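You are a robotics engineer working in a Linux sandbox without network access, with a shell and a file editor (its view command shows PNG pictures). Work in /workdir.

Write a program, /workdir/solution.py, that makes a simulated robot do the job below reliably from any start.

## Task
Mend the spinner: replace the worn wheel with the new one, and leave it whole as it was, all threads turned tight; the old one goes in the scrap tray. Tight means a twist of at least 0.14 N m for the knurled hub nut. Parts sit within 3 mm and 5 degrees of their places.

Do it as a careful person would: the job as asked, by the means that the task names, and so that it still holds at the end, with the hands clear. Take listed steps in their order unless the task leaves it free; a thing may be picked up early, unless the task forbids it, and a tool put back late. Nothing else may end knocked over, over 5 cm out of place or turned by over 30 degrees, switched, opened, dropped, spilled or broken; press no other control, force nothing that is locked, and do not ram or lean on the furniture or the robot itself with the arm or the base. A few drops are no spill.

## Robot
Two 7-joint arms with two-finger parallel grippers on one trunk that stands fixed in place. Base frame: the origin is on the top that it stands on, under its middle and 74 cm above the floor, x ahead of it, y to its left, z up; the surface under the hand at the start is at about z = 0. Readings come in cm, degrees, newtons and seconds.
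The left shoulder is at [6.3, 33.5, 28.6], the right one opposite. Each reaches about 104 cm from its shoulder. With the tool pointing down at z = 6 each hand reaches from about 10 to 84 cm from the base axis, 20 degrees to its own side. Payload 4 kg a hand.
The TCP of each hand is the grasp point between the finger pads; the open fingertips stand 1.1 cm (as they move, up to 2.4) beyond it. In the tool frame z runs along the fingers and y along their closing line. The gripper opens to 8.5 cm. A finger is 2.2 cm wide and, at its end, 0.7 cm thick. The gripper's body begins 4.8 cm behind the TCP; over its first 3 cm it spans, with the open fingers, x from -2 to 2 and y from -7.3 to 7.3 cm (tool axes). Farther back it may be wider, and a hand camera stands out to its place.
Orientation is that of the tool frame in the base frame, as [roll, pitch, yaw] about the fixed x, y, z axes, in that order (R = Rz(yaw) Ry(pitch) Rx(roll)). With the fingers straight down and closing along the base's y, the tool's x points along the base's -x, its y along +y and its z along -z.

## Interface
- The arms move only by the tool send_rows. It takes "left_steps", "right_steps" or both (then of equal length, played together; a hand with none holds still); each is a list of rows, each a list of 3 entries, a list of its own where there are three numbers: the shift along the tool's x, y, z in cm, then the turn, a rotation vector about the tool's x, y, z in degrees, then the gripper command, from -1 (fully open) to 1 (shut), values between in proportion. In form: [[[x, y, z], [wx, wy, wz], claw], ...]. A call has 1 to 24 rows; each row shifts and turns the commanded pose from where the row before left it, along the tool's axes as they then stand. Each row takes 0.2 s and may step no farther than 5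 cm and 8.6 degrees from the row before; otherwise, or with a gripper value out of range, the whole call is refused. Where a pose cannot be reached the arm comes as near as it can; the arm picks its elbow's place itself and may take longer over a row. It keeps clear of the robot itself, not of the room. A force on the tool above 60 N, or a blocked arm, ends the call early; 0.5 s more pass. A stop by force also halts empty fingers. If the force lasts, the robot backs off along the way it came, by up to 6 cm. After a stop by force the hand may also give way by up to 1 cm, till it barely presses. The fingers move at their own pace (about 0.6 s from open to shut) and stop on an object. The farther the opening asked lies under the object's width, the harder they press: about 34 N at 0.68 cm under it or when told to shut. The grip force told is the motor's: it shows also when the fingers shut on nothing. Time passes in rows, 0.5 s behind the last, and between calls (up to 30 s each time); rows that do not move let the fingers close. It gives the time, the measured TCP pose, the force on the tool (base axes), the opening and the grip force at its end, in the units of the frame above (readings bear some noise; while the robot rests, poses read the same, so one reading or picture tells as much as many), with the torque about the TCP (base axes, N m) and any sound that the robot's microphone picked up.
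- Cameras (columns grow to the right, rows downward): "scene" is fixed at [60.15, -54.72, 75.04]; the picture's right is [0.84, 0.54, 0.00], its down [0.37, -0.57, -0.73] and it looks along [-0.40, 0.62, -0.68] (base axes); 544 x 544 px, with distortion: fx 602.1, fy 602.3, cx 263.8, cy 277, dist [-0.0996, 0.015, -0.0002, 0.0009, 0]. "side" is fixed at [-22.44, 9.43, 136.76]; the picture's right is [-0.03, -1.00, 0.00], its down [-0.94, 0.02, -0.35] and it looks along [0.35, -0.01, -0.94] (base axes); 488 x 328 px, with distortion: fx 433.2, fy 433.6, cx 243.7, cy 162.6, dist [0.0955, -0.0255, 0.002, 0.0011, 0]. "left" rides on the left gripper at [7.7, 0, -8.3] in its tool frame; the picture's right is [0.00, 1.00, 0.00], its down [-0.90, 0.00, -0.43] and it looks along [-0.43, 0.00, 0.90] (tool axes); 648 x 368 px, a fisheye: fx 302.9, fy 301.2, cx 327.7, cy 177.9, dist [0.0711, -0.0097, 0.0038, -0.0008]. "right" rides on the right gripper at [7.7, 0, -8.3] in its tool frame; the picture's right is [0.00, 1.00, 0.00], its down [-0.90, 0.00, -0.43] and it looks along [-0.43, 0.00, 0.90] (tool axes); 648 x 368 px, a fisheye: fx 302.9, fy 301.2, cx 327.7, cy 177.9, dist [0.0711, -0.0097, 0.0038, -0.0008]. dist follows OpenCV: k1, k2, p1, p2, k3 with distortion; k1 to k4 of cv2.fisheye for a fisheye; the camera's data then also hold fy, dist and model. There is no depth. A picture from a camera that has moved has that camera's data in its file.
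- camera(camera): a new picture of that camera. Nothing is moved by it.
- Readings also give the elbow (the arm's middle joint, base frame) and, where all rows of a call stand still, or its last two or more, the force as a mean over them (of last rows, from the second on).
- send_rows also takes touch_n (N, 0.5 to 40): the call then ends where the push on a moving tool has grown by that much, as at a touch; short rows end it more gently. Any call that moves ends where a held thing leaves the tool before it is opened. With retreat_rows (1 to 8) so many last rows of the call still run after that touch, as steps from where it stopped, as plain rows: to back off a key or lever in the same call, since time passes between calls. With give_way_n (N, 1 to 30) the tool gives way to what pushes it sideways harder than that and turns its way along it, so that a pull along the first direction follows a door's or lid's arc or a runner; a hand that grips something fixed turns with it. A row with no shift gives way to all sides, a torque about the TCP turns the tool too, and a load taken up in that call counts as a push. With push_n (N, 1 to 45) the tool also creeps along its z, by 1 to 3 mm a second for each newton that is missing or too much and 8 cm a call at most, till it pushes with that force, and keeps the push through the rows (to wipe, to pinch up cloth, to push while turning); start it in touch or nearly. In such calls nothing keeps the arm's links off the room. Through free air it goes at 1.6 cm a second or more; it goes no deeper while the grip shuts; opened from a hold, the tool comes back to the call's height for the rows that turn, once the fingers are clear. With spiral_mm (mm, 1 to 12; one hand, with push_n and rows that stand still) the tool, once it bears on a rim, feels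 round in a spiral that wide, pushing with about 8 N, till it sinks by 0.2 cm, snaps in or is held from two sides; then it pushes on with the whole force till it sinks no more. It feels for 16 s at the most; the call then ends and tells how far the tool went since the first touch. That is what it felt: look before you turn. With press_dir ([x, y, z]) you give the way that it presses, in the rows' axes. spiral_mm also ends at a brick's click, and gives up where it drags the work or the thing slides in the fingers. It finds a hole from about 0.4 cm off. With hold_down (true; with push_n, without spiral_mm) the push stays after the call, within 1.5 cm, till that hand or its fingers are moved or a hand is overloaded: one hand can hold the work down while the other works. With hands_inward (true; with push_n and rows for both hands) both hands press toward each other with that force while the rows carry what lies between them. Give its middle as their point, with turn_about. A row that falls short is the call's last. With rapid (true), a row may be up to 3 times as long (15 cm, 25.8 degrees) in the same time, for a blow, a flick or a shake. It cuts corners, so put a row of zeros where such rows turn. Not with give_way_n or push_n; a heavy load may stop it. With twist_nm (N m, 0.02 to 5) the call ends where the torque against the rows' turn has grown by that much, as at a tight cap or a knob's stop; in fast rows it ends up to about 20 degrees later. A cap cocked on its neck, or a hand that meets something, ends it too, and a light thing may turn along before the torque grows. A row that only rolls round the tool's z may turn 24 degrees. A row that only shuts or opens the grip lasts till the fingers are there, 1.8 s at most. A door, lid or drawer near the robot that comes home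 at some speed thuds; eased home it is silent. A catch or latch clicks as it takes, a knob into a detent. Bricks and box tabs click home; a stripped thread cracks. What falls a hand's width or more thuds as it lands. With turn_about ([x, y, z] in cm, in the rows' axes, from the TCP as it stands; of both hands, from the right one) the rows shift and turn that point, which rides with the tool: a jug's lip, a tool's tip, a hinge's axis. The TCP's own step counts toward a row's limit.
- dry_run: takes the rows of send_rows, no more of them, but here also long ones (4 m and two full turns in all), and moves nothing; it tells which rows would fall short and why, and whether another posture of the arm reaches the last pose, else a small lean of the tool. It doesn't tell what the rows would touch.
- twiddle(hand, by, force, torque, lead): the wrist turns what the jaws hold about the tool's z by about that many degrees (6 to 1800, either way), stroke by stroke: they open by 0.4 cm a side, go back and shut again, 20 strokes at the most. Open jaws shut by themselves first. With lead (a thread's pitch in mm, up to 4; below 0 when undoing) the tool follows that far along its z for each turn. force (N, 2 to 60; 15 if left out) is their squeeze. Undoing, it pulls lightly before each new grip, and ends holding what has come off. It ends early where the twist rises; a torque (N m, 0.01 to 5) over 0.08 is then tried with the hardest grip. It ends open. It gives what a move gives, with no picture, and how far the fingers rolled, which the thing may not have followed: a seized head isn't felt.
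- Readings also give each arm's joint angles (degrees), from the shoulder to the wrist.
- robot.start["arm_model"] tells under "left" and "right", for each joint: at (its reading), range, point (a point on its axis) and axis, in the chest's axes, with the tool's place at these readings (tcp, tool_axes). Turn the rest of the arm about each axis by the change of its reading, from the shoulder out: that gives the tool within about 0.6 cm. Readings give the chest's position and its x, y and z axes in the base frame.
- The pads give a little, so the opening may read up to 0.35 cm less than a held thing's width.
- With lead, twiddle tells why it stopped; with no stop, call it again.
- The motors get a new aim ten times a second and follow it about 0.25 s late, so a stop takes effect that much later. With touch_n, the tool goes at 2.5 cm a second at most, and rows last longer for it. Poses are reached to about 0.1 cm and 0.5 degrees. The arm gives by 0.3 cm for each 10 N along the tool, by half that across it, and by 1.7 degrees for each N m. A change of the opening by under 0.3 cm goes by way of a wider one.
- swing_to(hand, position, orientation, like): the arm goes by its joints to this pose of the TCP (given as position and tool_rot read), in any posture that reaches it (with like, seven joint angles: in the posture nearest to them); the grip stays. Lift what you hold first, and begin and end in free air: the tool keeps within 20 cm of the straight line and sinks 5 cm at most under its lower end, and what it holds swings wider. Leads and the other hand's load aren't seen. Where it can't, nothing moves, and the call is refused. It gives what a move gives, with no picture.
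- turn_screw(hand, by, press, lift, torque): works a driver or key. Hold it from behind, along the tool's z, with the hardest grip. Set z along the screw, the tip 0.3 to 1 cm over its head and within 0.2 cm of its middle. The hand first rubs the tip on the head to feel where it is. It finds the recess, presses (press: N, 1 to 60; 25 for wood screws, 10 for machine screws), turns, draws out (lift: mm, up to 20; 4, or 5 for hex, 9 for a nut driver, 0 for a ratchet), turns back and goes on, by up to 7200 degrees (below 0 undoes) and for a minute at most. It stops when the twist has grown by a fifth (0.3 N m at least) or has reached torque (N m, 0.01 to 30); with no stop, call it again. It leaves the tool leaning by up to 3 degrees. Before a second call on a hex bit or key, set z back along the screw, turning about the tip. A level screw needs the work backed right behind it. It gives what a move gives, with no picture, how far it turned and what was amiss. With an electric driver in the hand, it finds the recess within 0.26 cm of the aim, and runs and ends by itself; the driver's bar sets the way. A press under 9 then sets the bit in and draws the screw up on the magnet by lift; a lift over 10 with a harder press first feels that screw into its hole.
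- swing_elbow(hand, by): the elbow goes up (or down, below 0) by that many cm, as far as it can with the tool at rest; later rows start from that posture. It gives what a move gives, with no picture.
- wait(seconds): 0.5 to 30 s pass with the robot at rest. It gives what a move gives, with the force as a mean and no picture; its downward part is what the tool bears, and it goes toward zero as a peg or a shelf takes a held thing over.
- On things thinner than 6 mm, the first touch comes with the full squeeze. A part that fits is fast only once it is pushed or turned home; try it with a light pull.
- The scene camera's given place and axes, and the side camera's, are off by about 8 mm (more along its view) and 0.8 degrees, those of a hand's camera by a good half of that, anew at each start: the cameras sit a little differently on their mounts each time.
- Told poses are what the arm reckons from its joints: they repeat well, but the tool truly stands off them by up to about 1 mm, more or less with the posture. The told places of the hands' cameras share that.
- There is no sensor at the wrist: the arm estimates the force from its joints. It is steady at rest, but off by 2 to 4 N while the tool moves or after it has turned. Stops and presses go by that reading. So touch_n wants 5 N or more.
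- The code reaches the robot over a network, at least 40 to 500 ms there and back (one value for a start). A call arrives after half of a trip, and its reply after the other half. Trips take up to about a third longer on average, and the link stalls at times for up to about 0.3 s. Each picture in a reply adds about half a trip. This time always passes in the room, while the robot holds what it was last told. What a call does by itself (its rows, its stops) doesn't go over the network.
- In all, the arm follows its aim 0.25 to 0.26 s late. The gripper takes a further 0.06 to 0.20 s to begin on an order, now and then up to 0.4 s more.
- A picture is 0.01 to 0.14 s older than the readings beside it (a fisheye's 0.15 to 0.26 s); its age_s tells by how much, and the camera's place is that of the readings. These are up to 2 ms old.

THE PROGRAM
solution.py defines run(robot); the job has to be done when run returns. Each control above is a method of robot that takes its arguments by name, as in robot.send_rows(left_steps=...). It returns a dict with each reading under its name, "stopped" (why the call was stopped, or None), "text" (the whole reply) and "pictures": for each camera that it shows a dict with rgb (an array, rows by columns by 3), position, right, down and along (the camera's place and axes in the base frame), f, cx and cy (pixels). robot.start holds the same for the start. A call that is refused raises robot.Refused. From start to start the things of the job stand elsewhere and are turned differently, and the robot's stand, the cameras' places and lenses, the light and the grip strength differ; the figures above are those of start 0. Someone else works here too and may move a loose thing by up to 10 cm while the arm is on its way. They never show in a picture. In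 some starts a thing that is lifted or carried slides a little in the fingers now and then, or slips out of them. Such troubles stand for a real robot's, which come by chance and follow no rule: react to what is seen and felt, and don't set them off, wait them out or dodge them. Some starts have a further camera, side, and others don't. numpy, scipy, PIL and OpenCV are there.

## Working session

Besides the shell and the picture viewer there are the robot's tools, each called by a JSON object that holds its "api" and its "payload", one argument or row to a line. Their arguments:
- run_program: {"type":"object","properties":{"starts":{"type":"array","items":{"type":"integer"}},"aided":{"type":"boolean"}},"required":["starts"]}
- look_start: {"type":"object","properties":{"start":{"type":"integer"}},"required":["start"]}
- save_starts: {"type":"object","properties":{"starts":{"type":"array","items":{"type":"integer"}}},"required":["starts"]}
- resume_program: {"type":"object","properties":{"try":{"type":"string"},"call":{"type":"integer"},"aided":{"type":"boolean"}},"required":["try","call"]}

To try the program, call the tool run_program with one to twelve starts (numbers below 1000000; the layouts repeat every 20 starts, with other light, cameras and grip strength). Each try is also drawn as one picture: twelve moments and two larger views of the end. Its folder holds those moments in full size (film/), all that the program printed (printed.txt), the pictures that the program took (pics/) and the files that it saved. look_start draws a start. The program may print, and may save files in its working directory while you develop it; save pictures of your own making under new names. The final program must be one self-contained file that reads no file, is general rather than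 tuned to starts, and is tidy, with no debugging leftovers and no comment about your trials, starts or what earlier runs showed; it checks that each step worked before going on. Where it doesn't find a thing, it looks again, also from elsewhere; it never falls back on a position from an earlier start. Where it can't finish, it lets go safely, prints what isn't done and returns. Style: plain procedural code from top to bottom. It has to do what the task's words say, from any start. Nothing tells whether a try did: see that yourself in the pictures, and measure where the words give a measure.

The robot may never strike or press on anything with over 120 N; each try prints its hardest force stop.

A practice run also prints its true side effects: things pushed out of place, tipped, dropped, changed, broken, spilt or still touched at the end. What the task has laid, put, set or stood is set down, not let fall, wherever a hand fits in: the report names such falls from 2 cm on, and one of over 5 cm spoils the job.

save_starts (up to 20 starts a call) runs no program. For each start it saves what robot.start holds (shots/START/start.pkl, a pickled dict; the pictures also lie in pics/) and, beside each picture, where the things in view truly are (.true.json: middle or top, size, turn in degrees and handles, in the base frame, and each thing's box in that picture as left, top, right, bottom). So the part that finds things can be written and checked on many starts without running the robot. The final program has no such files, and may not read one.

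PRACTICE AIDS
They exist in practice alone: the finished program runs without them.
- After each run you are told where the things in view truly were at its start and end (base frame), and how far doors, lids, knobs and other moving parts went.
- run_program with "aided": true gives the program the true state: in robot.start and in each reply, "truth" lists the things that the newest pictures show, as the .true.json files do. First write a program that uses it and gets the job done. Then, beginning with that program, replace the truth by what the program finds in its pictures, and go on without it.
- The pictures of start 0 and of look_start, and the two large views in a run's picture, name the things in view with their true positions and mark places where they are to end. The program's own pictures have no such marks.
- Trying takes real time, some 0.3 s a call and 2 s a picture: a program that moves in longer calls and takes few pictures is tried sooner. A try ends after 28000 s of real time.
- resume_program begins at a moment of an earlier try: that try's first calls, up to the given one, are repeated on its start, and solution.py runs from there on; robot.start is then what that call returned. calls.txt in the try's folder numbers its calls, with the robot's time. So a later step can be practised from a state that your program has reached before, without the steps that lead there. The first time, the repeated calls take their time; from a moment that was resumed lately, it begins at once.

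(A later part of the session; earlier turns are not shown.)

{"api": "run_program", "payload": {
  "starts": [20,21,22,24,26,27,28,29,30,31,36,38],
  "aided": true
}}

```text
start 20: the program ran to its end; ended at 1191 s after 476 calls; force stops 0; side effects: none; picture: runs/022_start20/film.png
truly, at the start (base frame, cm): new wheel middle [15.9, 26.0, 1.0], turned 94.0 degrees; hub cap middle [17.0, 7.0, 8.0], turned -90.0 degrees; worn wheel middle [17.0, 7.0, 5.8], turned -90.0 degrees; scrap tray top [22.0, -20.0, 0.4], turned -90.0 degrees; leaflet middle [51.2, -1.1, 13.3], turned -91.0 degrees; scrap tray middle [22.0, -20.0, 1.3], turned -90.0 degrees
truly, at the end (base frame, cm): new wheel middle [17.0, 7.0, 5.8], turned -160.0 degrees; hub cap middle [17.0, 7.0, 8.0], turned -133.0 degrees; worn wheel middle [22.2, -19.9, 1.4], turned -119.0 degrees; scrap tray top [22.0, -20.0, 0.4], turned -90.0 degrees; leaflet middle [51.2, -1.1, 13.3], turned -91.0 degrees; scrap tray middle [22.0, -20.0, 1.3], turned -90.0 degrees
The spinner is mended and the worn wheel lies in the scrap tray.
sim 1191.1 real 1422 calls 476

start 21: the program ran to its end; ended at 404 s after 195 calls; force stops 0; side effects: wr wheel on the floor; picture: runs/022_start21/film.png
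truly, at the start (base frame, cm): new wheel middle [10.3, 12.6, 1.0], turned 4.0 degrees; hub cap middle [22.0, -3.0, 8.0], turned -90.0 degrees; worn wheel middle [22.0, -3.0, 5.8], turned -90.0 degrees; scrap tray top [27.0, -30.0, 0.4], turned -90.0 degrees; leaflet middle [55.0, -2.7, 13.3], turned -86.0 degrees; scrap tray middle [27.0, -30.0, 1.3], turned -90.0 degrees
truly, at the end (base frame, cm): new wheel middle [-101.8, -5.9, -71.2], turned -7.0 degrees; brass axle bush middle [23.1, 16.9, 0.9], turned -105.0 degrees; knurled hub nut middle [28.0, 12.0, 0.5], turned -44.0 degrees; hub cap middle [21.0, 9.9, 1.1], turned -105.0 degrees; worn wheel middle [27.3, -29.6, 1.4], turned -119.0 degrees; scrap tray top [27.0, -30.0, 0.4], turned -90.0 degrees; scrap tray middle [27.0, -30.0, 1.3], turned -90.0 degrees; leaflet middle [55.0, -2.7, 13.3], turned -86.0 degrees
Stopped: the new wheel cannot be found.
Not done: fit the new wheel, fit the bush, screw on the hub nut, fit the hub cap.
sim 403.9 real 437 calls 195

start 22: the program ran to its end; ended at 1265 s after 677 calls; force stops 0; side effects: none; picture: runs/022_start22/film.png
truly, at the start (base frame, cm): new wheel middle [22.1, 25.8, 1.0], turned -63.0 degrees; hub cap middle [22.0, 12.0, 8.0], turned -90.0 degrees; worn wheel middle [22.0, 12.0, 5.8], turned -90.0 degrees; scrap tray top [27.0, -15.0, 0.4], turned -90.0 degrees; leaflet middle [55.4, 19.5, 13.3], turned -86.0 degrees; scrap tray middle [27.0, -15.0, 1.3], turned -90.0 degrees
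truly, at the end (base frame, cm): new wheel middle [22.0, 12.0, 5.8], turned -65.0 degrees; brass axle bush middle [22.0, 12.0, 6.7], turned 173.0 degrees; knurled hub nut middle [22.0, 12.0, 8.1], turned -126.0 degrees; hub cap middle [24.0, 1.0, 1.1], turned -90.0 degrees; worn wheel middle [27.4, -14.9, 1.4], turned -118.0 degrees; scrap tray top [27.0, -15.0, 0.4], turned -90.0 degrees; scrap tray middle [27.0, -15.0, 1.3], turned -90.0 degrees; leaflet middle [55.4, 19.5, 13.3], turned -86.0 degrees
Stopped: the hub nut does not turn tight.
Not done: screw on the hub nut, fit the hub cap.
sim 1264.5 real 1247 calls 677

start 24: the program ran to its end; ended at 996 s after 434 calls; force stops 0; side effects: none; picture: runs/022_start24/film.png
truly, at the start (base frame, cm): new wheel middle [29.6, 29.5, 1.0], turned -128.0 degrees; hub cap middle [27.0, 7.0, 8.0], turned -90.0 degrees; worn wheel middle [27.0, 7.0, 5.8], turned -90.0 degrees; scrap tray top [32.0, -20.0, 0.4], turned -90.0 degrees; leaflet middle [56.0, 18.5, 13.3], turned -84.0 degrees; scrap tray middle [32.0, -20.0, 1.3], turned -90.0 degrees
truly, at the end (base frame, cm): new wheel middle [27.0, 7.0, 5.8], turned -129.0 degrees; hub cap middle [27.0, 7.0, 8.0], turned 70.0 degrees; worn wheel middle [32.1, -19.6, 1.4], turned -120.0 degrees; scrap tray top [32.0, -20.0, 0.4], turned -90.0 degrees; leaflet middle [56.0, 18.5, 13.3], turned -84.0 degrees; scrap tray middle [32.0, -20.0, 1.3], turned -90.0 degrees
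The spinner is mended and the worn wheel lies in the scrap tray.
sim 996.3 real 1108 calls 434

start 26: the program ran to its end; ended at 1357 s after 609 calls; force stops 0; side effects: none; picture: runs/022_start26/film.png
truly, at the start (base frame, cm): new wheel middle [24.0, 22.1, 1.0], turned -63.0 degrees; hub cap middle [22.0, 2.0, 8.0], turned -90.0 degrees; worn wheel middle [22.0, 2.0, 5.8], turned -90.0 degrees; scrap tray top [27.0, -25.0, 0.4], turned -90.0 degrees; leaflet middle [55.6, -9.6, 13.3], turned -88.0 degrees; scrap tray middle [27.0, -25.0, 1.3], turned -90.0 degrees
truly, at the end (base frame, cm): new wheel middle [22.0, 2.0, 5.8], turned -29.0 degrees; brass axle bush middle [16.2, 1.3, 0.9], turned 0.0 degrees; knurled hub nut middle [22.1, 14.1, 0.5], turned -61.0 degrees; hub cap middle [24.0, -9.0, 1.1], turned -90.0 degrees; worn wheel middle [26.8, -24.8, 1.4], turned -119.0 degrees; scrap tray top [27.0, -25.0, 0.4], turned -90.0 degrees; scrap tray middle [27.0, -25.0, 1.3], turned -90.0 degrees; leaflet middle [55.6, -9.6, 13.3], turned -88.0 degrees
Stopped: the bush could not be brought to its place.
Not done: fit the bush, screw on the hub nut, fit the hub cap.
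sim 1357.0 real 1393 calls 609

start 27: the program ran to its end; ended at 1300 s after 638 calls; force stops 0; side effects: none; picture: runs/022_start27/film.png
truly, at the start (base frame, cm): new wheel middle [26.6, -0.6, 1.0], turned -144.0 degrees; hub cap middle [27.0, 12.0, 8.0], turned -90.0 degrees; worn wheel middle [27.0, 12.0, 5.8], turned -90.0 degrees; scrap tray top [32.0, -15.0, 0.4], turned -90.0 degrees; leaflet middle [53.9, 12.3, 13.3], turned -103.0 degrees; scrap tray middle [32.0, -15.0, 1.3], turned -90.0 degrees
truly, at the end (base frame, cm): new wheel middle [26.6, -0.7, 1.0], turned -144.0 degrees; brass axle bush middle [18.2, 7.0, 0.9], turned 132.0 degrees; knurled hub nut middle [28.2, 23.0, 0.5], turned 61.0 degrees; hub cap middle [16.1, 14.9, 1.1], turned -105.0 degrees; worn wheel middle [33.1, 28.1, 1.0], turned -42.0 degrees; scrap tray top [32.0, -15.0, 0.4], turned -90.0 degrees; leaflet middle [53.9, 12.3, 13.3], turned -103.0 degrees
Stopped: the worn wheel could not be brought to its place.
Not done: scrap the worn wheel, fit the new wheel, fit the bush, screw on the hub nut, fit the hub cap.
sim 1299.0 real 1389 calls 638

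start 28: the program ran to its end; ended at 943 s after 417 calls; force stops 0; side effects: none; picture: runs/022_start28/film.png
truly, at the start (base frame, cm): new wheel middle [16.8, -14.9, 1.0], turned 62.0 degrees; hub cap middle [17.0, -3.0, 8.0], turned -90.0 degrees; worn wheel middle [17.0, -3.0, 5.8], turned -90.0 degrees; scrap tray top [22.0, -30.0, 0.4], turned -90.0 degrees; leaflet middle [46.0, 4.0, 13.3], turned -96.0 degrees
truly, at the end (base frame, cm): new wheel middle [17.0, -3.0, 5.8], turned -12.0 degrees; hub cap middle [17.0, -3.0, 8.0], turned -90.0 degrees; worn wheel middle [22.1, -29.5, 1.4], turned -134.0 degrees; scrap tray top [22.0, -30.0, 0.4], turned -90.0 degrees; leaflet middle [46.0, 4.0, 13.3], turned -96.0 degrees
The spinner is mended and the worn wheel lies in the scrap tray.
sim 943.1 real 1009 calls 417

start 29: the program ran to its end; ended at 2133 s after 818 calls; force stops 0; side effects: none; picture: runs/022_start29/film.png
truly, at the start (base frame, cm): new wheel middle [11.1, 21.4, 1.0], turned 60.0 degrees; hub cap middle [17.0, 7.0, 8.0], turned -90.0 degrees; worn wheel middle [17.0, 7.0, 5.8], turned -90.0 degrees; scrap tray top [22.0, -20.0, 0.4], turned -90.0 degrees; leaflet middle [45.3, 18.9, 13.3], turned -79.0 degrees; scrap tray middle [22.0, -20.0, 1.3], turned -90.0 degrees
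truly, at the end (base frame, cm): new wheel middle [11.1, 21.4, 1.0], turned 60.0 degrees; brass axle bush middle [17.0, 7.0, 6.7], turned -91.0 degrees; knurled hub nut middle [-3.5, -6.6, 0.5], turned -160.0 degrees; hub cap middle [19.0, 18.1, 1.1], turned -105.0 degrees; worn wheel middle [17.0, 7.0, 5.8], turned -90.0 degrees; scrap tray top [22.0, -20.0, 0.4], turned -90.0 degrees; scrap tray middle [22.0, -20.0, 1.3], turned -90.0 degrees
Stopped: the hub nut cannot be found.
Not done: take off the hub nut, take off the bush, scrap the worn wheel, fit the new wheel, fit the bush, screw on the hub nut, fit the hub cap.
sim 2132.5 real 2362 calls 818

start 30: the program ran to its end; ended at 810 s after 358 calls; force stops 0; side effects: none; picture: runs/022_start30/film.png
truly, at the start (base frame, cm): new wheel middle [31.4, 28.3, 1.0], turned -15.0 degrees; hub cap middle [27.0, 7.0, 8.0], turned -90.0 degrees; worn wheel middle [27.0, 7.0, 5.8], turned -90.0 degrees; scrap tray top [32.0, -20.0, 0.4], turned -90.0 degrees; leaflet middle [54.3, 14.0, 13.3], turned -87.0 degrees; scrap tray middle [32.0, -20.0, 1.3], turned -90.0 degrees
truly, at the end (base frame, cm): new wheel middle [27.0, 7.0, 5.8], turned 42.0 degrees; hub cap middle [27.0, 7.0, 8.0], turned -89.0 degrees; worn wheel middle [32.3, -19.7, 1.4], turned -131.0 degrees; scrap tray top [32.0, -20.1, 0.4], turned -89.0 degrees; leaflet middle [54.3, 14.0, 13.3], turned -87.0 degrees; scrap tray middle [32.0, -20.1, 1.3], turned -89.0 degrees
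The spinner is mended and the worn wheel lies in the scrap tray.
sim 809.3 real 792 calls 358

start 31: the program ran to its end; ended at 509 s after 243 calls; force stops 0; side effects: none; picture: runs/022_start31/film.png
truly, at the start (base frame, cm): new wheel middle [15.7, 16.6, 1.0], turned -105.0 degrees; hub cap middle [17.0, 2.0, 8.0], turned -90.0 degrees; worn wheel middle [17.0, 2.0, 5.8], turned -90.0 degrees; scrap tray top [22.0, -25.0, 0.4], turned -90.0 degrees; leaflet middle [41.7, 4.3, 13.3], turned -89.0 degrees; scrap tray middle [22.0, -25.0, 1.3], turned -90.0 degrees
truly, at the end (base frame, cm): new wheel middle [17.0, 2.0, 5.8], turned -135.0 degrees; hub cap middle [17.0, 2.0, 8.0], turned -90.0 degrees; worn wheel middle [22.5, -25.0, 1.4], turned -146.0 degrees; scrap tray top [22.0, -25.0, 0.4], turned -90.0 degrees; leaflet middle [41.7, 4.3, 13.3], turned -89.0 degrees
The spinner is mended and the worn wheel lies in the scrap tray.
sim 508.5 real 388 calls 243

start 36: the program ran to its end; ended at 1056 s after 462 calls; force stops 0; side effects: none; picture: runs/022_start36/film.png
truly, at the start (base frame, cm): new wheel middle [3.4, 12.9, 1.0], turned -20.0 degrees; hub cap middle [27.0, 7.0, 8.0], turned -90.0 degrees; worn wheel middle [27.0, 7.0, 5.8], turned -90.0 degrees; scrap tray top [32.0, -20.0, 0.4], turned -90.0 degrees; leaflet middle [57.0, -4.2, 13.3], turned -86.0 degrees; scrap tray middle [32.0, -20.0, 1.3], turned -90.0 degrees
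truly, at the end (base frame, cm): new wheel middle [27.0, 7.0, 5.8], turned 10.0 degrees; hub cap middle [27.0, 7.0, 8.0], turned -105.0 degrees; worn wheel middle [32.0, -20.0, 1.4], turned -120.0 degrees; scrap tray top [32.0, -20.0, 0.4], turned -90.0 degrees; leaflet middle [57.0, -4.2, 13.3], turned -86.0 degrees; scrap tray middle [32.0, -20.0, 1.3], turned -90.0 degrees
The spinner is mended and the worn wheel lies in the scrap tray.
sim 1055.5 real 1236 calls 462

start 38: the program ran to its end; ended at 1696 s after 593 calls; force stops 0; side effects: none; picture: runs/022_start38/film.png
truly, at the start (base frame, cm): new wheel middle [20.6, 32.2, 1.0], turned -35.0 degrees; hub cap middle [27.0, 17.0, 8.0], turned -90.0 degrees; worn wheel middle [27.0, 17.0, 5.8], turned -90.0 degrees; scrap tray top [32.0, -10.0, 0.4], turned -90.0 degrees; scrap tray middle [32.0, -10.0, 1.3], turned -90.0 degrees; leaflet middle [58.3, 24.8, 13.3], turned -91.0 degrees
truly, at the end (base frame, cm): new wheel middle [20.6, 32.2, 1.0], turned -35.0 degrees; brass axle bush middle [27.0, 17.0, 6.7], turned -90.0 degrees; knurled hub nut middle [27.7, 12.6, 1.5], turned 12.0 degrees; hub cap middle [16.3, 14.0, 1.1], turned -33.0 degrees; worn wheel middle [27.0, 17.0, 5.8], turned -90.0 degrees; scrap tray top [32.0, -10.0, 0.4], turned -90.0 degrees; scrap tray middle [32.0, -10.0, 1.3], turned -90.0 degrees; leaflet middle [58.3, 24.8, 13.3], turned -91.0 degrees
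Stopped: the hub nut could not be brought to its place.
Not done: take off the hub nut, take off the bush, scrap the worn wheel, fit the new wheel, fit the bush, screw on the hub nut, fit the hub cap.
sim 1695.5 real 2018 calls 593
```

```bash
cd /workdir && dev/ev 022 | sed -E 's/ look@[0-9]+//g; s/( take@[0-9]+)( take@[0-9]+){2,}/\1…/g' | cut -c1-700
```

```text
== 022_start20 
   [hub cap park] INJECT@22 sear@26 (0.551 [24.1 19.1 1.3] [-0. -0. -1.]) (0.634 [24.1 19.1 1.2] [-0. -0. -1.]) take@47 let[-0.1,0.1,0.2]t90@60 sear@62 (0.457 [19.1 17.9 2. ] [ 1. 0.0 -0.0]) take@71 let[0.0,-0.1,0.2]t93@83 sear@85 (0.399 [20.8 -4.8 1.9] [ 0.4 -0.8 0.0]) take@94 sear@108 (0.513 [19.2 17.9 1.0] [0. 0. 1.]) 
   [hub nut park] INJECT@170 thud@171 sear@174 (0.553 [18.3 -1.1 0.6] [0. 0. 1.]) take@185 let[0.0,-0.0,0.3]t180@197 
   [new wheel mount] park@238 INJECT@240 thud@241 sear@244 (1.026 [18.7 26.7 1.1] [0. 0. 1.]) take@253 spiral@264 
   [bush mount] spiral@282 
   [hub nut mount] low[0.1,0.0,0.4]t180@297 park@304 let[0.1,0.0,0.4]t180@310 take@313 park@319 sear@326 (0.374 [27.1 17.8 1.4] [-1. -0.0 0.0]) take@335 park@340 let[0.1,-0.0,0.2]t91@347 sear@349 (0.323 [21.0 -5.0 1.5] [ 0.5 -0.8 0.1]) take@358 park@364 let[-0.1,0.1,0.5]t4@370 sear@372 (0.636 [27.4 18.0 0.6] [0. 0. 1.]) take@381 tw0.40
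== 022_start21 
   [new wheel mount] INJECT@125 thud@126 sear@129 (1.003 [12.9 8.7 1.2] [0. 0. 1.]) take@138 INJECT@145 thud@146 thud@147 sear@149 ) ) ) )
== 022_start22 
   [hub nut park] INJECT@81 sear@85 (0.610 [33.4 22.3 0.6] [-0.0 0.0 1. ]) (0.636 [33.4 22.2 0.5] [0.0 0.1 0.9]) take@106 
   [new wheel mount] low[0.0,-0.0,0.3]t0@159 spiral@162 let[0.1,0.0,0.3]t1@165 
   [bush mount] spiral@180 
   [hub nut mount] INJECT@194 thud@195 sear@198 (0.613 [31.1 24.6 0.6] [0.0 0.1 0.9]) take@207 INJECT@214 thud@215 sear@218 (0.570 [27.7 19.3 0.5] [-0.0 0.0 0.9]) take@229 park@235 take@243 tw0.00 tw0.00 tw0.00 tw0.01 tw0.02 tw0.01 tw0.00 tw0.01 tw0.01 tw0.00 tw0.01 tw0.01 tw0.01 tw0.02 tw0.02 tw0.00 tw-0.0 tw0.00 tw0.00 tw0.02 tw0.00 tw0.02
== 022_start24 
   [hub cap park] INJECT@22 sear@26 (0.529 [31.8 -5.9 1.1] [0. 0. 1.]) (0.505 [31.7 -5.9 1.0] [ 0.0 -0.0 1. ]) take@46 
   [hub nut park] INJECT@113 thud@114 sear@117 (0.584 [18.3 3.7 0.5] [0. 0. 1.]) take@128 sear@133 (0.565 [11.0 9.2 0.6] [0. 0. 1.]) (0.541 [11.0 9.3 0.5] [0.0 0.0 1. ]) take@154 INJECT@162 thud@163 sear@166 (0.533 [11.9 9.1 0.6] [-0.1 0.1 0.9]) take@175 
   [new wheel mount] park@227 take@235 
   [hub nut mount] park@283 take@291 park@297 sear@304 (0.383 [19.2 0.2 1.5] [-0.7 0.6 -0.0]) take@313 park@319 sear@326 (0.567 [17.2 11.8 0.6] [0. 0. 1.]) take@335 tw0.53
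== 022_start26 
   [hub nut park] INJECT@81 sear@85 (0.599 [23.4 12.4 0.7 ] [0. 0. 1.]) (0.588 [23.3 12.4 0.6] [0. 0. 1.]) take@106 
   [new wheel mount] INJECT@159 thud@160 sear@163 (1.000 [26.9 23.3 1.1 ] [0. 0. 1.]) take@172 
   [bush mount] INJECT@195 thud@196 sear@199 (0.559 [16.0 1.4 0.9] [ 0.0 0.0 -1. ]) take@210 sear@215 (0.635 [16.0 1.4 1.0] [-0.0 0.0 -1. ]) take@227 sear@232 (0.679 [16.0 1.4 0.9] [-0. -0. -1.]) take@244 sear@249 (0.659 [16.0 1.4 1.0] [-0.0 0.0 -1. ]) take@261 sear@266 (0.661 [16.0 1.4 1.0] [-0.0 -0.0 -1. ]) take@278 sear@283 (0.673 [16.0 1.4 0.9] [-0.0 0.0 -1. ]) take@295 sear@300 (0.670 [16.0 1.4 0.9] [-0. -0. -1.]) take@312 sear@317 (0.690 [16.0 1.4 0.9] [-0. -0. -1.]) take@329 sear@334 (0.659 [16.0 1.4 1.0] [-0.0 0.0 -1. ]) take@346 sear@351 (0.661 [16.0 1.4 1.0] [-0.0 0.0 -1. ]) take@363 sear@368 (0.651 [16.0 1.4 1.0] [-0.0 0.0 -1. ]) take@380 sear@385 (0.671 [16.0 1.4 0.9] [-0.0 0.0 -
== 022_start27 
   [hub nut park] INJECT@81 thud@82 sear@85 (0.449 [26.8 17.1 2.5] [-0.3 -0.9 0. ]) take@96 let[0.2,0.0,0.3]t90@107 sear@109 (0.350 [28.5 21.3 1.4] [-0.9 -0.2 0. ]) take@118 let[0.1,0.0,0.1]t90@129 sear@131 (0.317 [27.6 23.8 1.4] [-0.9 -0.2 -0.0]) take@140 sear@153 (0.631 [28.1 22.9 0.6] [0. 0. 1.]) 
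   [bush park] INJECT@169 thud@170 sear@173 (0.450 [23.6 3.7 1.0] [-0.4 -0.8 0. ]) (0.499 [23.7 3.8 1.2] [-0.4 -0.9 -0.0]) take@194 let[0.0,-0.0,0.3]t86@206 sear@208 (0.553 [18.1 6.7 1.2] [ 0.5 -0.8 0.1]) take@217 let[0.0,0.0,0.3]t2@229 sear@231 (0.688 [18.1 6.8 1.0] [-0.0 0.0 1. ]) 
   [worn wheel scrap] INJECT@248 sear@252 (0.796 [32.0 3.4 1.6] [ 0.0 -0.3 0.9]) take@264 sear@274 (0.756 [35.0 -2.4 1.1] [ 0.0 -0.0 1. ]) take@286 park@294 take@305 park@312 take@321 park@327 take@336 park@342 take@351 park@357 take@366 park@372 let[0.3,-0.0,0.1]t0@377 take@381 park@387 take@396 park@402 take@411 park@417 take@426 park@432 take@441 park@447 take@456 park@462 take@471 park@477 take@486 park@492 take@501 park@507 take@516 park@522 take@531 park@537 let[0.3,0.0,0.1]t0@542 take@546 park@552 take@561 park@567 take@576 park@582 take@591 park@597 take@606 park@612 take@621 park@627
== 022_start28 
   [hub nut park] INJECT@81 sear@85 (0.516 [ 9. -3.0 0.7] [0. 0. 1.]) (0.515 [ 9. -3.0 0.6] [0. 0. 1.]) take@105 
   [new wheel mount] park@158 take@167 
   [hub nut mount] INJECT@205 sear@209 (0.617 [23.4 8.6 0.7 ] [0.0 0.0 1. ]) take@218 INJECT@225 thud@226 sear@229 (0.469 [20.3 4.0 1.1] [-0.0 0.4 0.9]) take@238 park@243 take@251 park@266 take@274 park@280 sear@287 (0.355 [ 32.8 -29.0 1.5] [-0.7 0.6 -0.0]) take@296 park@302 let[-0.1,-0.0,0.3]t0@308 sear@310 (0.642 [25.2 10.9 0.6] [0. 0. 1.]) take@319 tw0.37
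== 022_start29 
   [hub nut park] INJECT@81 sear@85 ) (0.249 [ 0.1 -8. 0.3] [0. 0. 1.]) sear@115 (0.081 [ 24.1 -12.3 1.2 ] [-0.8 -0.4 -0.0]) ) (0.233 [ 0.1 -7.9 0.3] [0. 0. 1.]) sear@158 (0.090 [ 24.3 -12.5 1.0] [-0.9 -0.1 0. ]) ) (0.251 [ 0.1 -8.0 0.4] [-0.0 -0.0 1. ]) sear@201 (0.100 [ 24.2 -12.1 1.3] [-0.9 -0.1 0. ]) ) (0.256 [ 0.1 -7.9 0.4] [-0.0 -0.0 1. ]) sear@244 ) (0.237 [ 0.3 -7.8 0.5] [0. 0. 1.]) sear@277 ) (0.227 [ 0.2 -7.9 0.5 ] [0. 0. 1.]) sear@310 (0.075 [ 24.1 -11.9 1.4] [-0.9 -0.4 0. ]) ) (0.228 [ 0.2 -7.9 0.5 ] [-0.0 0.0 1. ]) sear@353 ) (0.252 [ 0.1 -8.0 0.3] [-0.0 0.0 1. ]) sear@386 ) (0.240 [ 0.1 -7.9 0.4] [0. 0. 1.]) sear@419 ) (0.243 [ 0.3 -7.9 0.5 ] [-0.0 0.0 1. ]) sear@452 ) (0.226 [
== 022_start30 
   [worn wheel scrap] INJECT@108 sear@112 (0.787 [28.1 -9.5 1.1] [ 0.0 -0.0 1. ]) take@122 
   [new wheel mount] park@147 INJECT@149 thud@150 sear@153 (1.006 [28.0 19.0 1.6] [0.2 0.0 0.9]) take@162 INJECT@168 thud@169 sear@172 ) (0.922 [13. 29.3 1.1] [0. 0. 1.]) (0.944 [12.9 29.2 1.1] [-0.0 0.0 1. ]) take@210 park@217 take@231 
   [bush mount] spiral@258 spiral@260 
   [hub nut mount] tw0.40
== 022_start31 
   [worn wheel scrap] let[0.4,0.0,0.4]t0@113 
   [hub nut mount] tw0.31
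== 022_start36 
   [hub cap park] INJECT@22 thud@23 sear@26 (0.131 [8.2 9.5 2.2] [ 0.3 -0.9 0.0]) ) ) ) (0.586 [41.4 31.9 1.2] [0. 0. 1.]) sear@91 (0.131 [ 29.1 -13.0 2.0] [ 0.9 0.3 -0. ]) ) (0.585 [41.5 31.9 1.1] [0. 0. 1.]) sear@139 (0.005 [8.1 4.9 2.1] [-0.0 0.9 0.1]) ) (0.580 [41.4 31.8 1.2] [0. 0. 1.]) (0.528 [41.4 31.9 1.1] [0. 0. 1.]) take@187 
   [hub nut park] INJECT@254 thud@255 sear@258 (0.607 [15.9 11.6 0.6] [0. 0. 1.]) take@269 INJECT@277 thud@278 sear@281 (0.570 [16.3 11.3 0.6] [0. 0. 1.]) take@290 
   [hub nut mount] tw0.38
== 022_start38 
   [hub cap park] INJECT@22 thud@23 sear@26 (0.303 [13.3 14.1 1.0] [ 0.0 -0.0 1. ]) (0.455 [13.4 14.2 1.1] [ 0.0 -0.0 1. ]) take@47 INJECT@55 thud@56 sear@59 (0.596 [18.4 21.9 1.1] [-0.0 -0.0 -1. ]) (0.561 [18.5 21.9 1.1] [-0. -0. -1.]) take@82 let[0.1,0.0,0.2]t90@94 sear@96 (0.451 [16.0 14.4 1.9] [ 0.9 -0.2 -0.0]) take@105 let[-0.0,-0.1,0.2]t94@116 sear@118 (0.461 [15.8 14.3 2.0] [ 0.2 -0.9 0.0]) take@127 sear@140 (0.498 [16.2 13.9 1.0] [0. 0. 1.]) 
   [hub nut park] INJECT@202 sear@206 (0.541 [27.5 12.5 1.6] [0.1 0.0 0.9]) take@217 sear@222 (0.499 [27.5 12.6 1.6] [ 0.0 -0.0 1. ]) take@233 sear@238 (0.501 [27.5 12.5 1.6] [0.1 0.0 0.9]) take@249 sear@254 (0.494 [27.5 12.5 1.6] [0.1 0.0 0.9]) take@265 sear@270 (0.484 [27.5 12.5 1.6] [0.1 0.0 0.9]) take@281 sear@286 (0.501 [27.5 12.5 1.6] [0.1 0.0 0.9]) take@297 sear@302 (0.491 [27.5 12.5 1.6] [0.1 0.0 0.9]) take@313 sear@318 (0.497 [27.5 12.6 1.7 ] [ 0.1 -0.0 0.9]) take@329 sear@334 (0.494 [27.5 12.5 1.6] [0.0 0. 1. ]) take@345 sear@350 (0.492 [27.5 12.6 1.6] [ 0.0 -0.0 0.9]) take@361 sear@366 (0.505 [27.5 12.6 1.6] [ 0.0 -0.0 0.9]) take@377 sear@382 (0.495 [27.5 12.6 1.6] [ 0.0 -0.0 0.9]
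```

```bash
cd /workdir && dev/lg 022_start22 249 260 nut | cut -c1-150; echo; dev/lg 022_start20 296 305 nut | cut -c1-150;echo; dev/lg 022_start24 274 284 nut | cut -c1-150; echo; dev/lg 022_start27 262 275 worn | cut -c1-150;  dev/lg 022_start27 284 340 worn | grep -E "choose|>|SHORT|short|reach" | cut -c1-150; echo; dev/lg 022_start36 80 95 cap | cut -c1-250;  grep -h -A3 ">screw_nut" runs/022*/log.txt | cut -c1-110 | head -24
```

```text
#249 rows1 [24.12 22.97 2.54 -120.1 -0 0.1] Fz-1.2 w 2.6
>mount hub nut 
#250 rows23 [22.04 11.96 12.6 -24.2 -0.2 0.2] Fz-1.8 w 2.6
>lower_onto_axle hub nut 
#251 cam nut [22.0,12.0,10.6] y7 t180
INHAND lower_onto_axle knurled hub nut [0.07 0.01 -0.04] tilt 180
#252 rows8 T [22.01 11.96 10.61 -24.2 -0.2 0.1] Fz-0.1 w 2.6
#253 rows3 {'push_n': 6} [22.02 11.99 10.13 -24.2 -0.2 0.2] Fz4.5 w 2.6
>screw_nut 
#254 rows15 {'push_n': 5} [21.99 12.01 10.13 -216.2 0 -0.3] Fz6.5 w 2.6
#255 rows1 [21.99 12.01 10.13 -216.1 -0 -0.3] Fz1.4 w 2.6
#256 rows1 [22.01 11.99 10.25 -216.1 -0 -0.3] Fz-1.6 w 2.6
#257 rows14 [22.08 12.01 10.41 -23.9 -0.1 0.2] Fz-1.3 w 3.8
#258 rows4 [22.13 11.93 9.94 -24.2 0 -0.4] Fz0.9 w 3.8
#259 rows11 [21.94 11.95 9.95 -156.2 -0.2 0] Fz-0.7 w 2.56
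#260 rows4 [21.94 11.99 9.95 -164 -0.4 0.1] Fz-0.3 w 2.56

#296 rows23 [17.04 6.94 12.59 -24.2 -0.2 -0] Fz-2.0 w 2.52
>lower_onto_axle hub nut 
#297 cam nut [17.0,7.0,10.1] y81 t180
INHAND lower_onto_axle knurled hub nut [0.06 0.04 0.45] tilt 180
#298 rows8 T [17.02 6.95 10.64 -24.2 -0.2 -0] Fz-1.0 w 2.52
#299 rows3 {'push_n': 6} [17.04 6.99 10.57 -24.2 -0.2 -0] Fz8.3 w 2.52
>screw_nut 
#300 rows15 {'push_n': 5} [17 6.99 10.54 -216.1 -0.1 -0] Fz3.3 w 2.52
#301 rows1 [17.02 6.99 10.6 -216 0 -0] Fz-0.9 w 2.52
#302 rows1 [17.02 6.95 10.85 -215.9 -0.1 0] Fz-1.0 w 2.52
#303 rows3 T [17 6.95 11.31 -215.9 -0.1 0] Fz-0.9 w 2.52
<screw_nut = False
#304 rows9 [17.04 6.98 13.88 -215.9 -0.1 0] Fz0.4 w 2.52
>park hub nut 
choose [21 -5 2.54 -120 -0.1 0]

#274 rows24 [26.95 6.91 12.75 -24.3 0.1 0.3] Fz-3.7 w 2.59
#275 rows2 [26.94 6.9 12.59 -23.8 0.2 0.3] Fz-4.1 w 2.59
>lower_onto_axle hub nut 
#276 cam nut [27.1,7.0,10.6] y65 t180
INHAND lower_onto_axle knurled hub nut [-0.04 0.15 -0.01] tilt 180
#277 rows8 T [26.94 6.95 10.58 -23.8 0.1 0.3] Fz-0.4 w 2.59
#278 rows3 {'push_n': 6} [26.95 6.97 10.12 -23.8 0.1 0.3] Fz4.8 w 2.59
>screw_nut 
#279 rows15 {'push_n': 5} [26.96 6.91 10.11 -215.8 0 -0.3] Fz4.2 w 2.59
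#280 rows1 [26.95 6.89 10.23 -215.8 0 -0.3] Fz2.3 w 2.59
#281 rows1 [26.96 6.88 10.48 -215.8 0 -0.4] Fz2.5 w 2.59
#282 rows3 T [26.97 6.89 10.93 -215.8 0 -0.4] Fz-0.8 w 2.59
<screw_nut = False
#283 rows9 [26.93 6.93 13.97 -215.8 0 -0.4] Fz0.9 w 2.59
>park hub nut 
choose [17.06 12.04 2.5 -150 0.05 0]

#262 rows17 [27.76 2.98 14.07 -209.7 15 -0.1] Fz-1.7 w 8.53
#263 cam worn [32.1,3.5,1.5] y-58 t12
<look_round = ( )
choose [32 -14.9 2.71 -150 0 0]
>take worn wheel 0.000 
choose [32.03 4.14 2.75 -85.9 -30 0]
#266 rows22 [32.08 4.21 14.13 -86.1 -30 -0.3] Fz-2.6 w 6.83
#267 rows4 [32.02 4.09 14.16 -85.7 -30.5 -0.2] Fz-2.7 w 6.83
#268 rows24 T [32.07 4.14 4.67 -85.7 -30.5 -0.2] Fz1.8 w 6.83
#269 rows5 T [32.05 4.19 2.66 -85.7 -30.5 -0.2] Fz-0.4 w 6.83
#270 rows1 [32.06 4.2 2.69 -85.7 -30.5 -0.2] Fz-0.5 w 0.0
#271 rows1 [32.05 4.2 2.68 -85.7 -30.5 -0.2] Fz-0.8 w 6.8
#272 rows6 [32.05 4.18 7.09 -85.7 -30.3 -0] Fz-1.2 w 6.8
#273 rows1 [32.05 4.18 7.08 -85.7 -30.3 -0] Fz-1.5 w 7.41
#274 rows3 [32.04 4.12 13.99 -85.8 -30.2 0] Fz-0.9 w 7.41
>search worn wheel 
>felt_on_axle worn wheel 
#275 rows7 [26.92 11.97 13.96 -85.9 -0.1 -0.2] Fz1.1 w 2.48
choose [32 -14.9 2.71 -150 0 0]
>take worn wheel 0.000 
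choose [34.93 -2.46 2.6 0 -30 0]
>park worn wheel 
choose [32.89 27.97 2.39 15 -29.95 0]
choose [32 -14.9 2.71 -150 0 0]
>take worn wheel 0.000 
choose [33.36 27.95 2.34 -120 15 0]
>park worn wheel 
choose [32.97 27.95 2.35 -120 14.9 0]
choose [32 -14.9 2.71 -150 0 0]
>take worn wheel 0.000 
choose [32.97 27.93 2.34 -120 15 0]
>park worn wheel 
choose [32.98 27.96 2.39 -120 14.9 0]
choose [32 -14.9 2.71 -150 0 0]
>take worn wheel 0.000 
choose [33.01 27.94 2.34 -120 15 0]

#80 cam cap [41.6,32.0,1.1] y-90 t0
fit [0 0 1] = ([41.45 31.9 1.22] 0.585) err [-0.15 -0.1 0.12]
fit [-0 -0 -1] = ([41.45 31.86 1.22] 0.482) err [-0.15 -0.14 0.12]
fit [0 0 1] = ([41.5 31.84 1.22] 0.617) err [-0.1 -0.16 0.12]
fit [-0 -0 -1] = ([41.53 31.68 1.22] 0.418) err [-0.07 -0.32 0.12]
fit [0 0 1] = ([41.77 31.33 1.22] 0.080) err [0.17 -0.67 0.12]
fit [0 0 1] = ([41.45 31.9 1.22] 0.616) err [-0.15 -0.1 0.12]
fit [-0 -0 -1] = ([41.45 31.82 1.22] 0.522) err [-0.15 -0.18 0.12]
fit [0.03 -1 0] = ([40.08 16.84 1.86] 0.022) err [-1.52 -15.16 0.76]
fit [0.03 -1 0] = ([40.16 16.5 1.86] 0.604) err [-1.44 -15.5 0.76]
fit [0.03 -1 0] = ([40.14 16.28 1.86] 0.238) err [-1.46 -15.72 0.76]
fit [0.03 -1 0] = ([39.52 15.95 1.86] 0.052) err [-2.08 -16.05 0.76]
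fit [-0.09 -1 0] = ([33.83 15.51 1.11] 0.046) err [-7.77 -16.49 0.01]
fit [-0.09 -1 0] = ([33.62 15.76 1.11] 0.247) err [-7.98 -16.24 0.01]
fit [-0.09 -1 0] = ([33.45 16.16 1.11] 0.426) err [-8.15 -15.84 0.01]
fit [-0.09 -1 0] = ([32.88 15.47 1.11] 0.057) err [-8.72 -16.53 0.01]
>look_round hub cap [41.45 31.9 1.22] 
choose [36.15 31.9 13.04 0 -15 0]
#82 rows18 [36.07 31.85 12.8 -0.1 -15 0] Fz1.2 w 8.47
#83 cam cap [41.6,32.0,1.1] y-90 t0
#84 dry_run7 SHORT right hand would fall short: row 3 (row 3: joint 4 at its end (1 is at the shoulder); short by 0.7 cm and 16.0 degrees; another posture of the arm rea
  (2 short)
choose [41.45 30.46 14.07 -90 15 0]
#87 rows17 [37.92 31.1 13.84 -33.7 -4 0.4] Fz1.3 w 8.47 {'right hand out of reach,approached as far as the arm can': 'row 6 (row 6: joint 4 at its end (1 is at the shoulder); short by 0.4 cm
#88 rows5 [37.85 30.94 15.16 -33.6 -3.9 0.6] Fz1.0 w 8.47 {'right hand out of reach,approached as far as the arm can': 'row 1 (row 1: joint 4 at its end (1 is at the shoulder); short by 1.9 
#89 swing_to {'hand': 'right'} [33.49 -0.02 38.27 0.3 24.8 0.4] Fz-0.6 w 8.47
#90 rows1 [33.47 -0.03 38.2 0.1 25.2 0] Fz1.2 w 0.0
#91 cam cap [41.6,32.0,1.1] y-90 t0
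>search hub cap 
>felt_on_axle hub cap 
#92 rows7 [26.89 6.96 38.21 0.2 0.5 -0.3] Fz1.5 w 1.48
#93 rows24 T [26.88 6.95 30.97 0.2 0.5 -0.4] Fz-2.1 w 1.48
#94 rows24 T [26.89 6.89 23.8 0.2 0.5 -0.3] Fz0.3 w 1.48
#95 rows24 T [26.81 6.83 16.59 0.2 0.5 -0.3] Fz0.8 w 1.48
    >screw_nut  [call 299]
      #300 rows15 {'push_n': 5} t748 [  17.      6.99   10.54 -216.1    -0.1    -0.  ] F [-2.7, 3.8, 3.3] Tz -
      #301 rows1  t749 [  17.02    6.99   10.6  -216.      0.     -0.  ] F [-0.9, 3.6, -0.9] Tz -0.16 w 2.52 g
      #302 rows1  t750 [  17.02    6.95   10.85 -215.9    -0.1     0.  ] F [-1.4, 4.1, -1.0] Tz -0.05 w 2.52 g
--
    >screw_nut  [call 392]
      #393 rows15 {'push_n': 5} t994 [  17.03    6.93   11.04 -216.2     0.1     0.1 ] F [-0.8, 3.6, 3.8] Tz -
      #394 rows1  t995 [  17.03    6.93   11.04 -216.2     0.1     0.1 ] F [-0.5, 4.6, 0.8] Tz -0.03 w 2.52 g 
      #395 rows1  t996 [  17.03    6.92   11.05 -216.2     0.1     0.1 ] F [0.3, 6.5, -8.1] Tz -0.04 w 2.52 g 
--
    >screw_nut  [call 253]
      #254 rows15 {'push_n': 5} t576 [  21.99   12.01   10.13 -216.2     0.     -0.3 ] F [-1.8, 1.4, 6.5] Tz -
      #255 rows1  t577 [  21.99   12.01   10.13 -216.1    -0.     -0.3 ] F [-1.4, 2.7, 1.4] Tz -0.11 w 2.6 g 3
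      #256 rows1  t577 [  22.01   11.99   10.25 -216.1    -0.     -0.3 ] F [-1.6, 2.4, -1.6] Tz -0.1 w 2.6 g 3
--
    >screw_nut  [call 278]
      #279 rows15 {'push_n': 5} t631 [  26.96    6.91   10.11 -215.8     0.     -0.3 ] F [-1.1, -4.6, 4.2] Tz 
      #280 rows1  t632 [  26.95    6.89   10.23 -215.8     0.     -0.3 ] F [-2.2, -4.0, 2.3] Tz -0.01 w 2.59 g
      #281 rows1  t633 [  26.96    6.88   10.48 -215.8     0.     -0.4 ] F [-1.3, -4.8, 2.5] Tz -0.05 w 2.59 g
--
    >screw_nut  [call 347]
      #348 rows15 {'push_n': 5} t797 [  26.96    6.92   11.05 -216.2     0.2     0.2 ] F [-3.5, -4.0, 6.1] Tz 
      #349 rows1  t798 [  26.96    6.92   11.05 -216.1     0.2     0.2 ] F [-2.8, -2.9, 1.2] Tz 0.28 w 2.59 g 
      #350 rows1  t799 [  26.96    6.92   11.05 -216.1     0.2     0.2 ] F [-2.1, -1.0, -6.9] Tz 0.26 w 2.59 g
```

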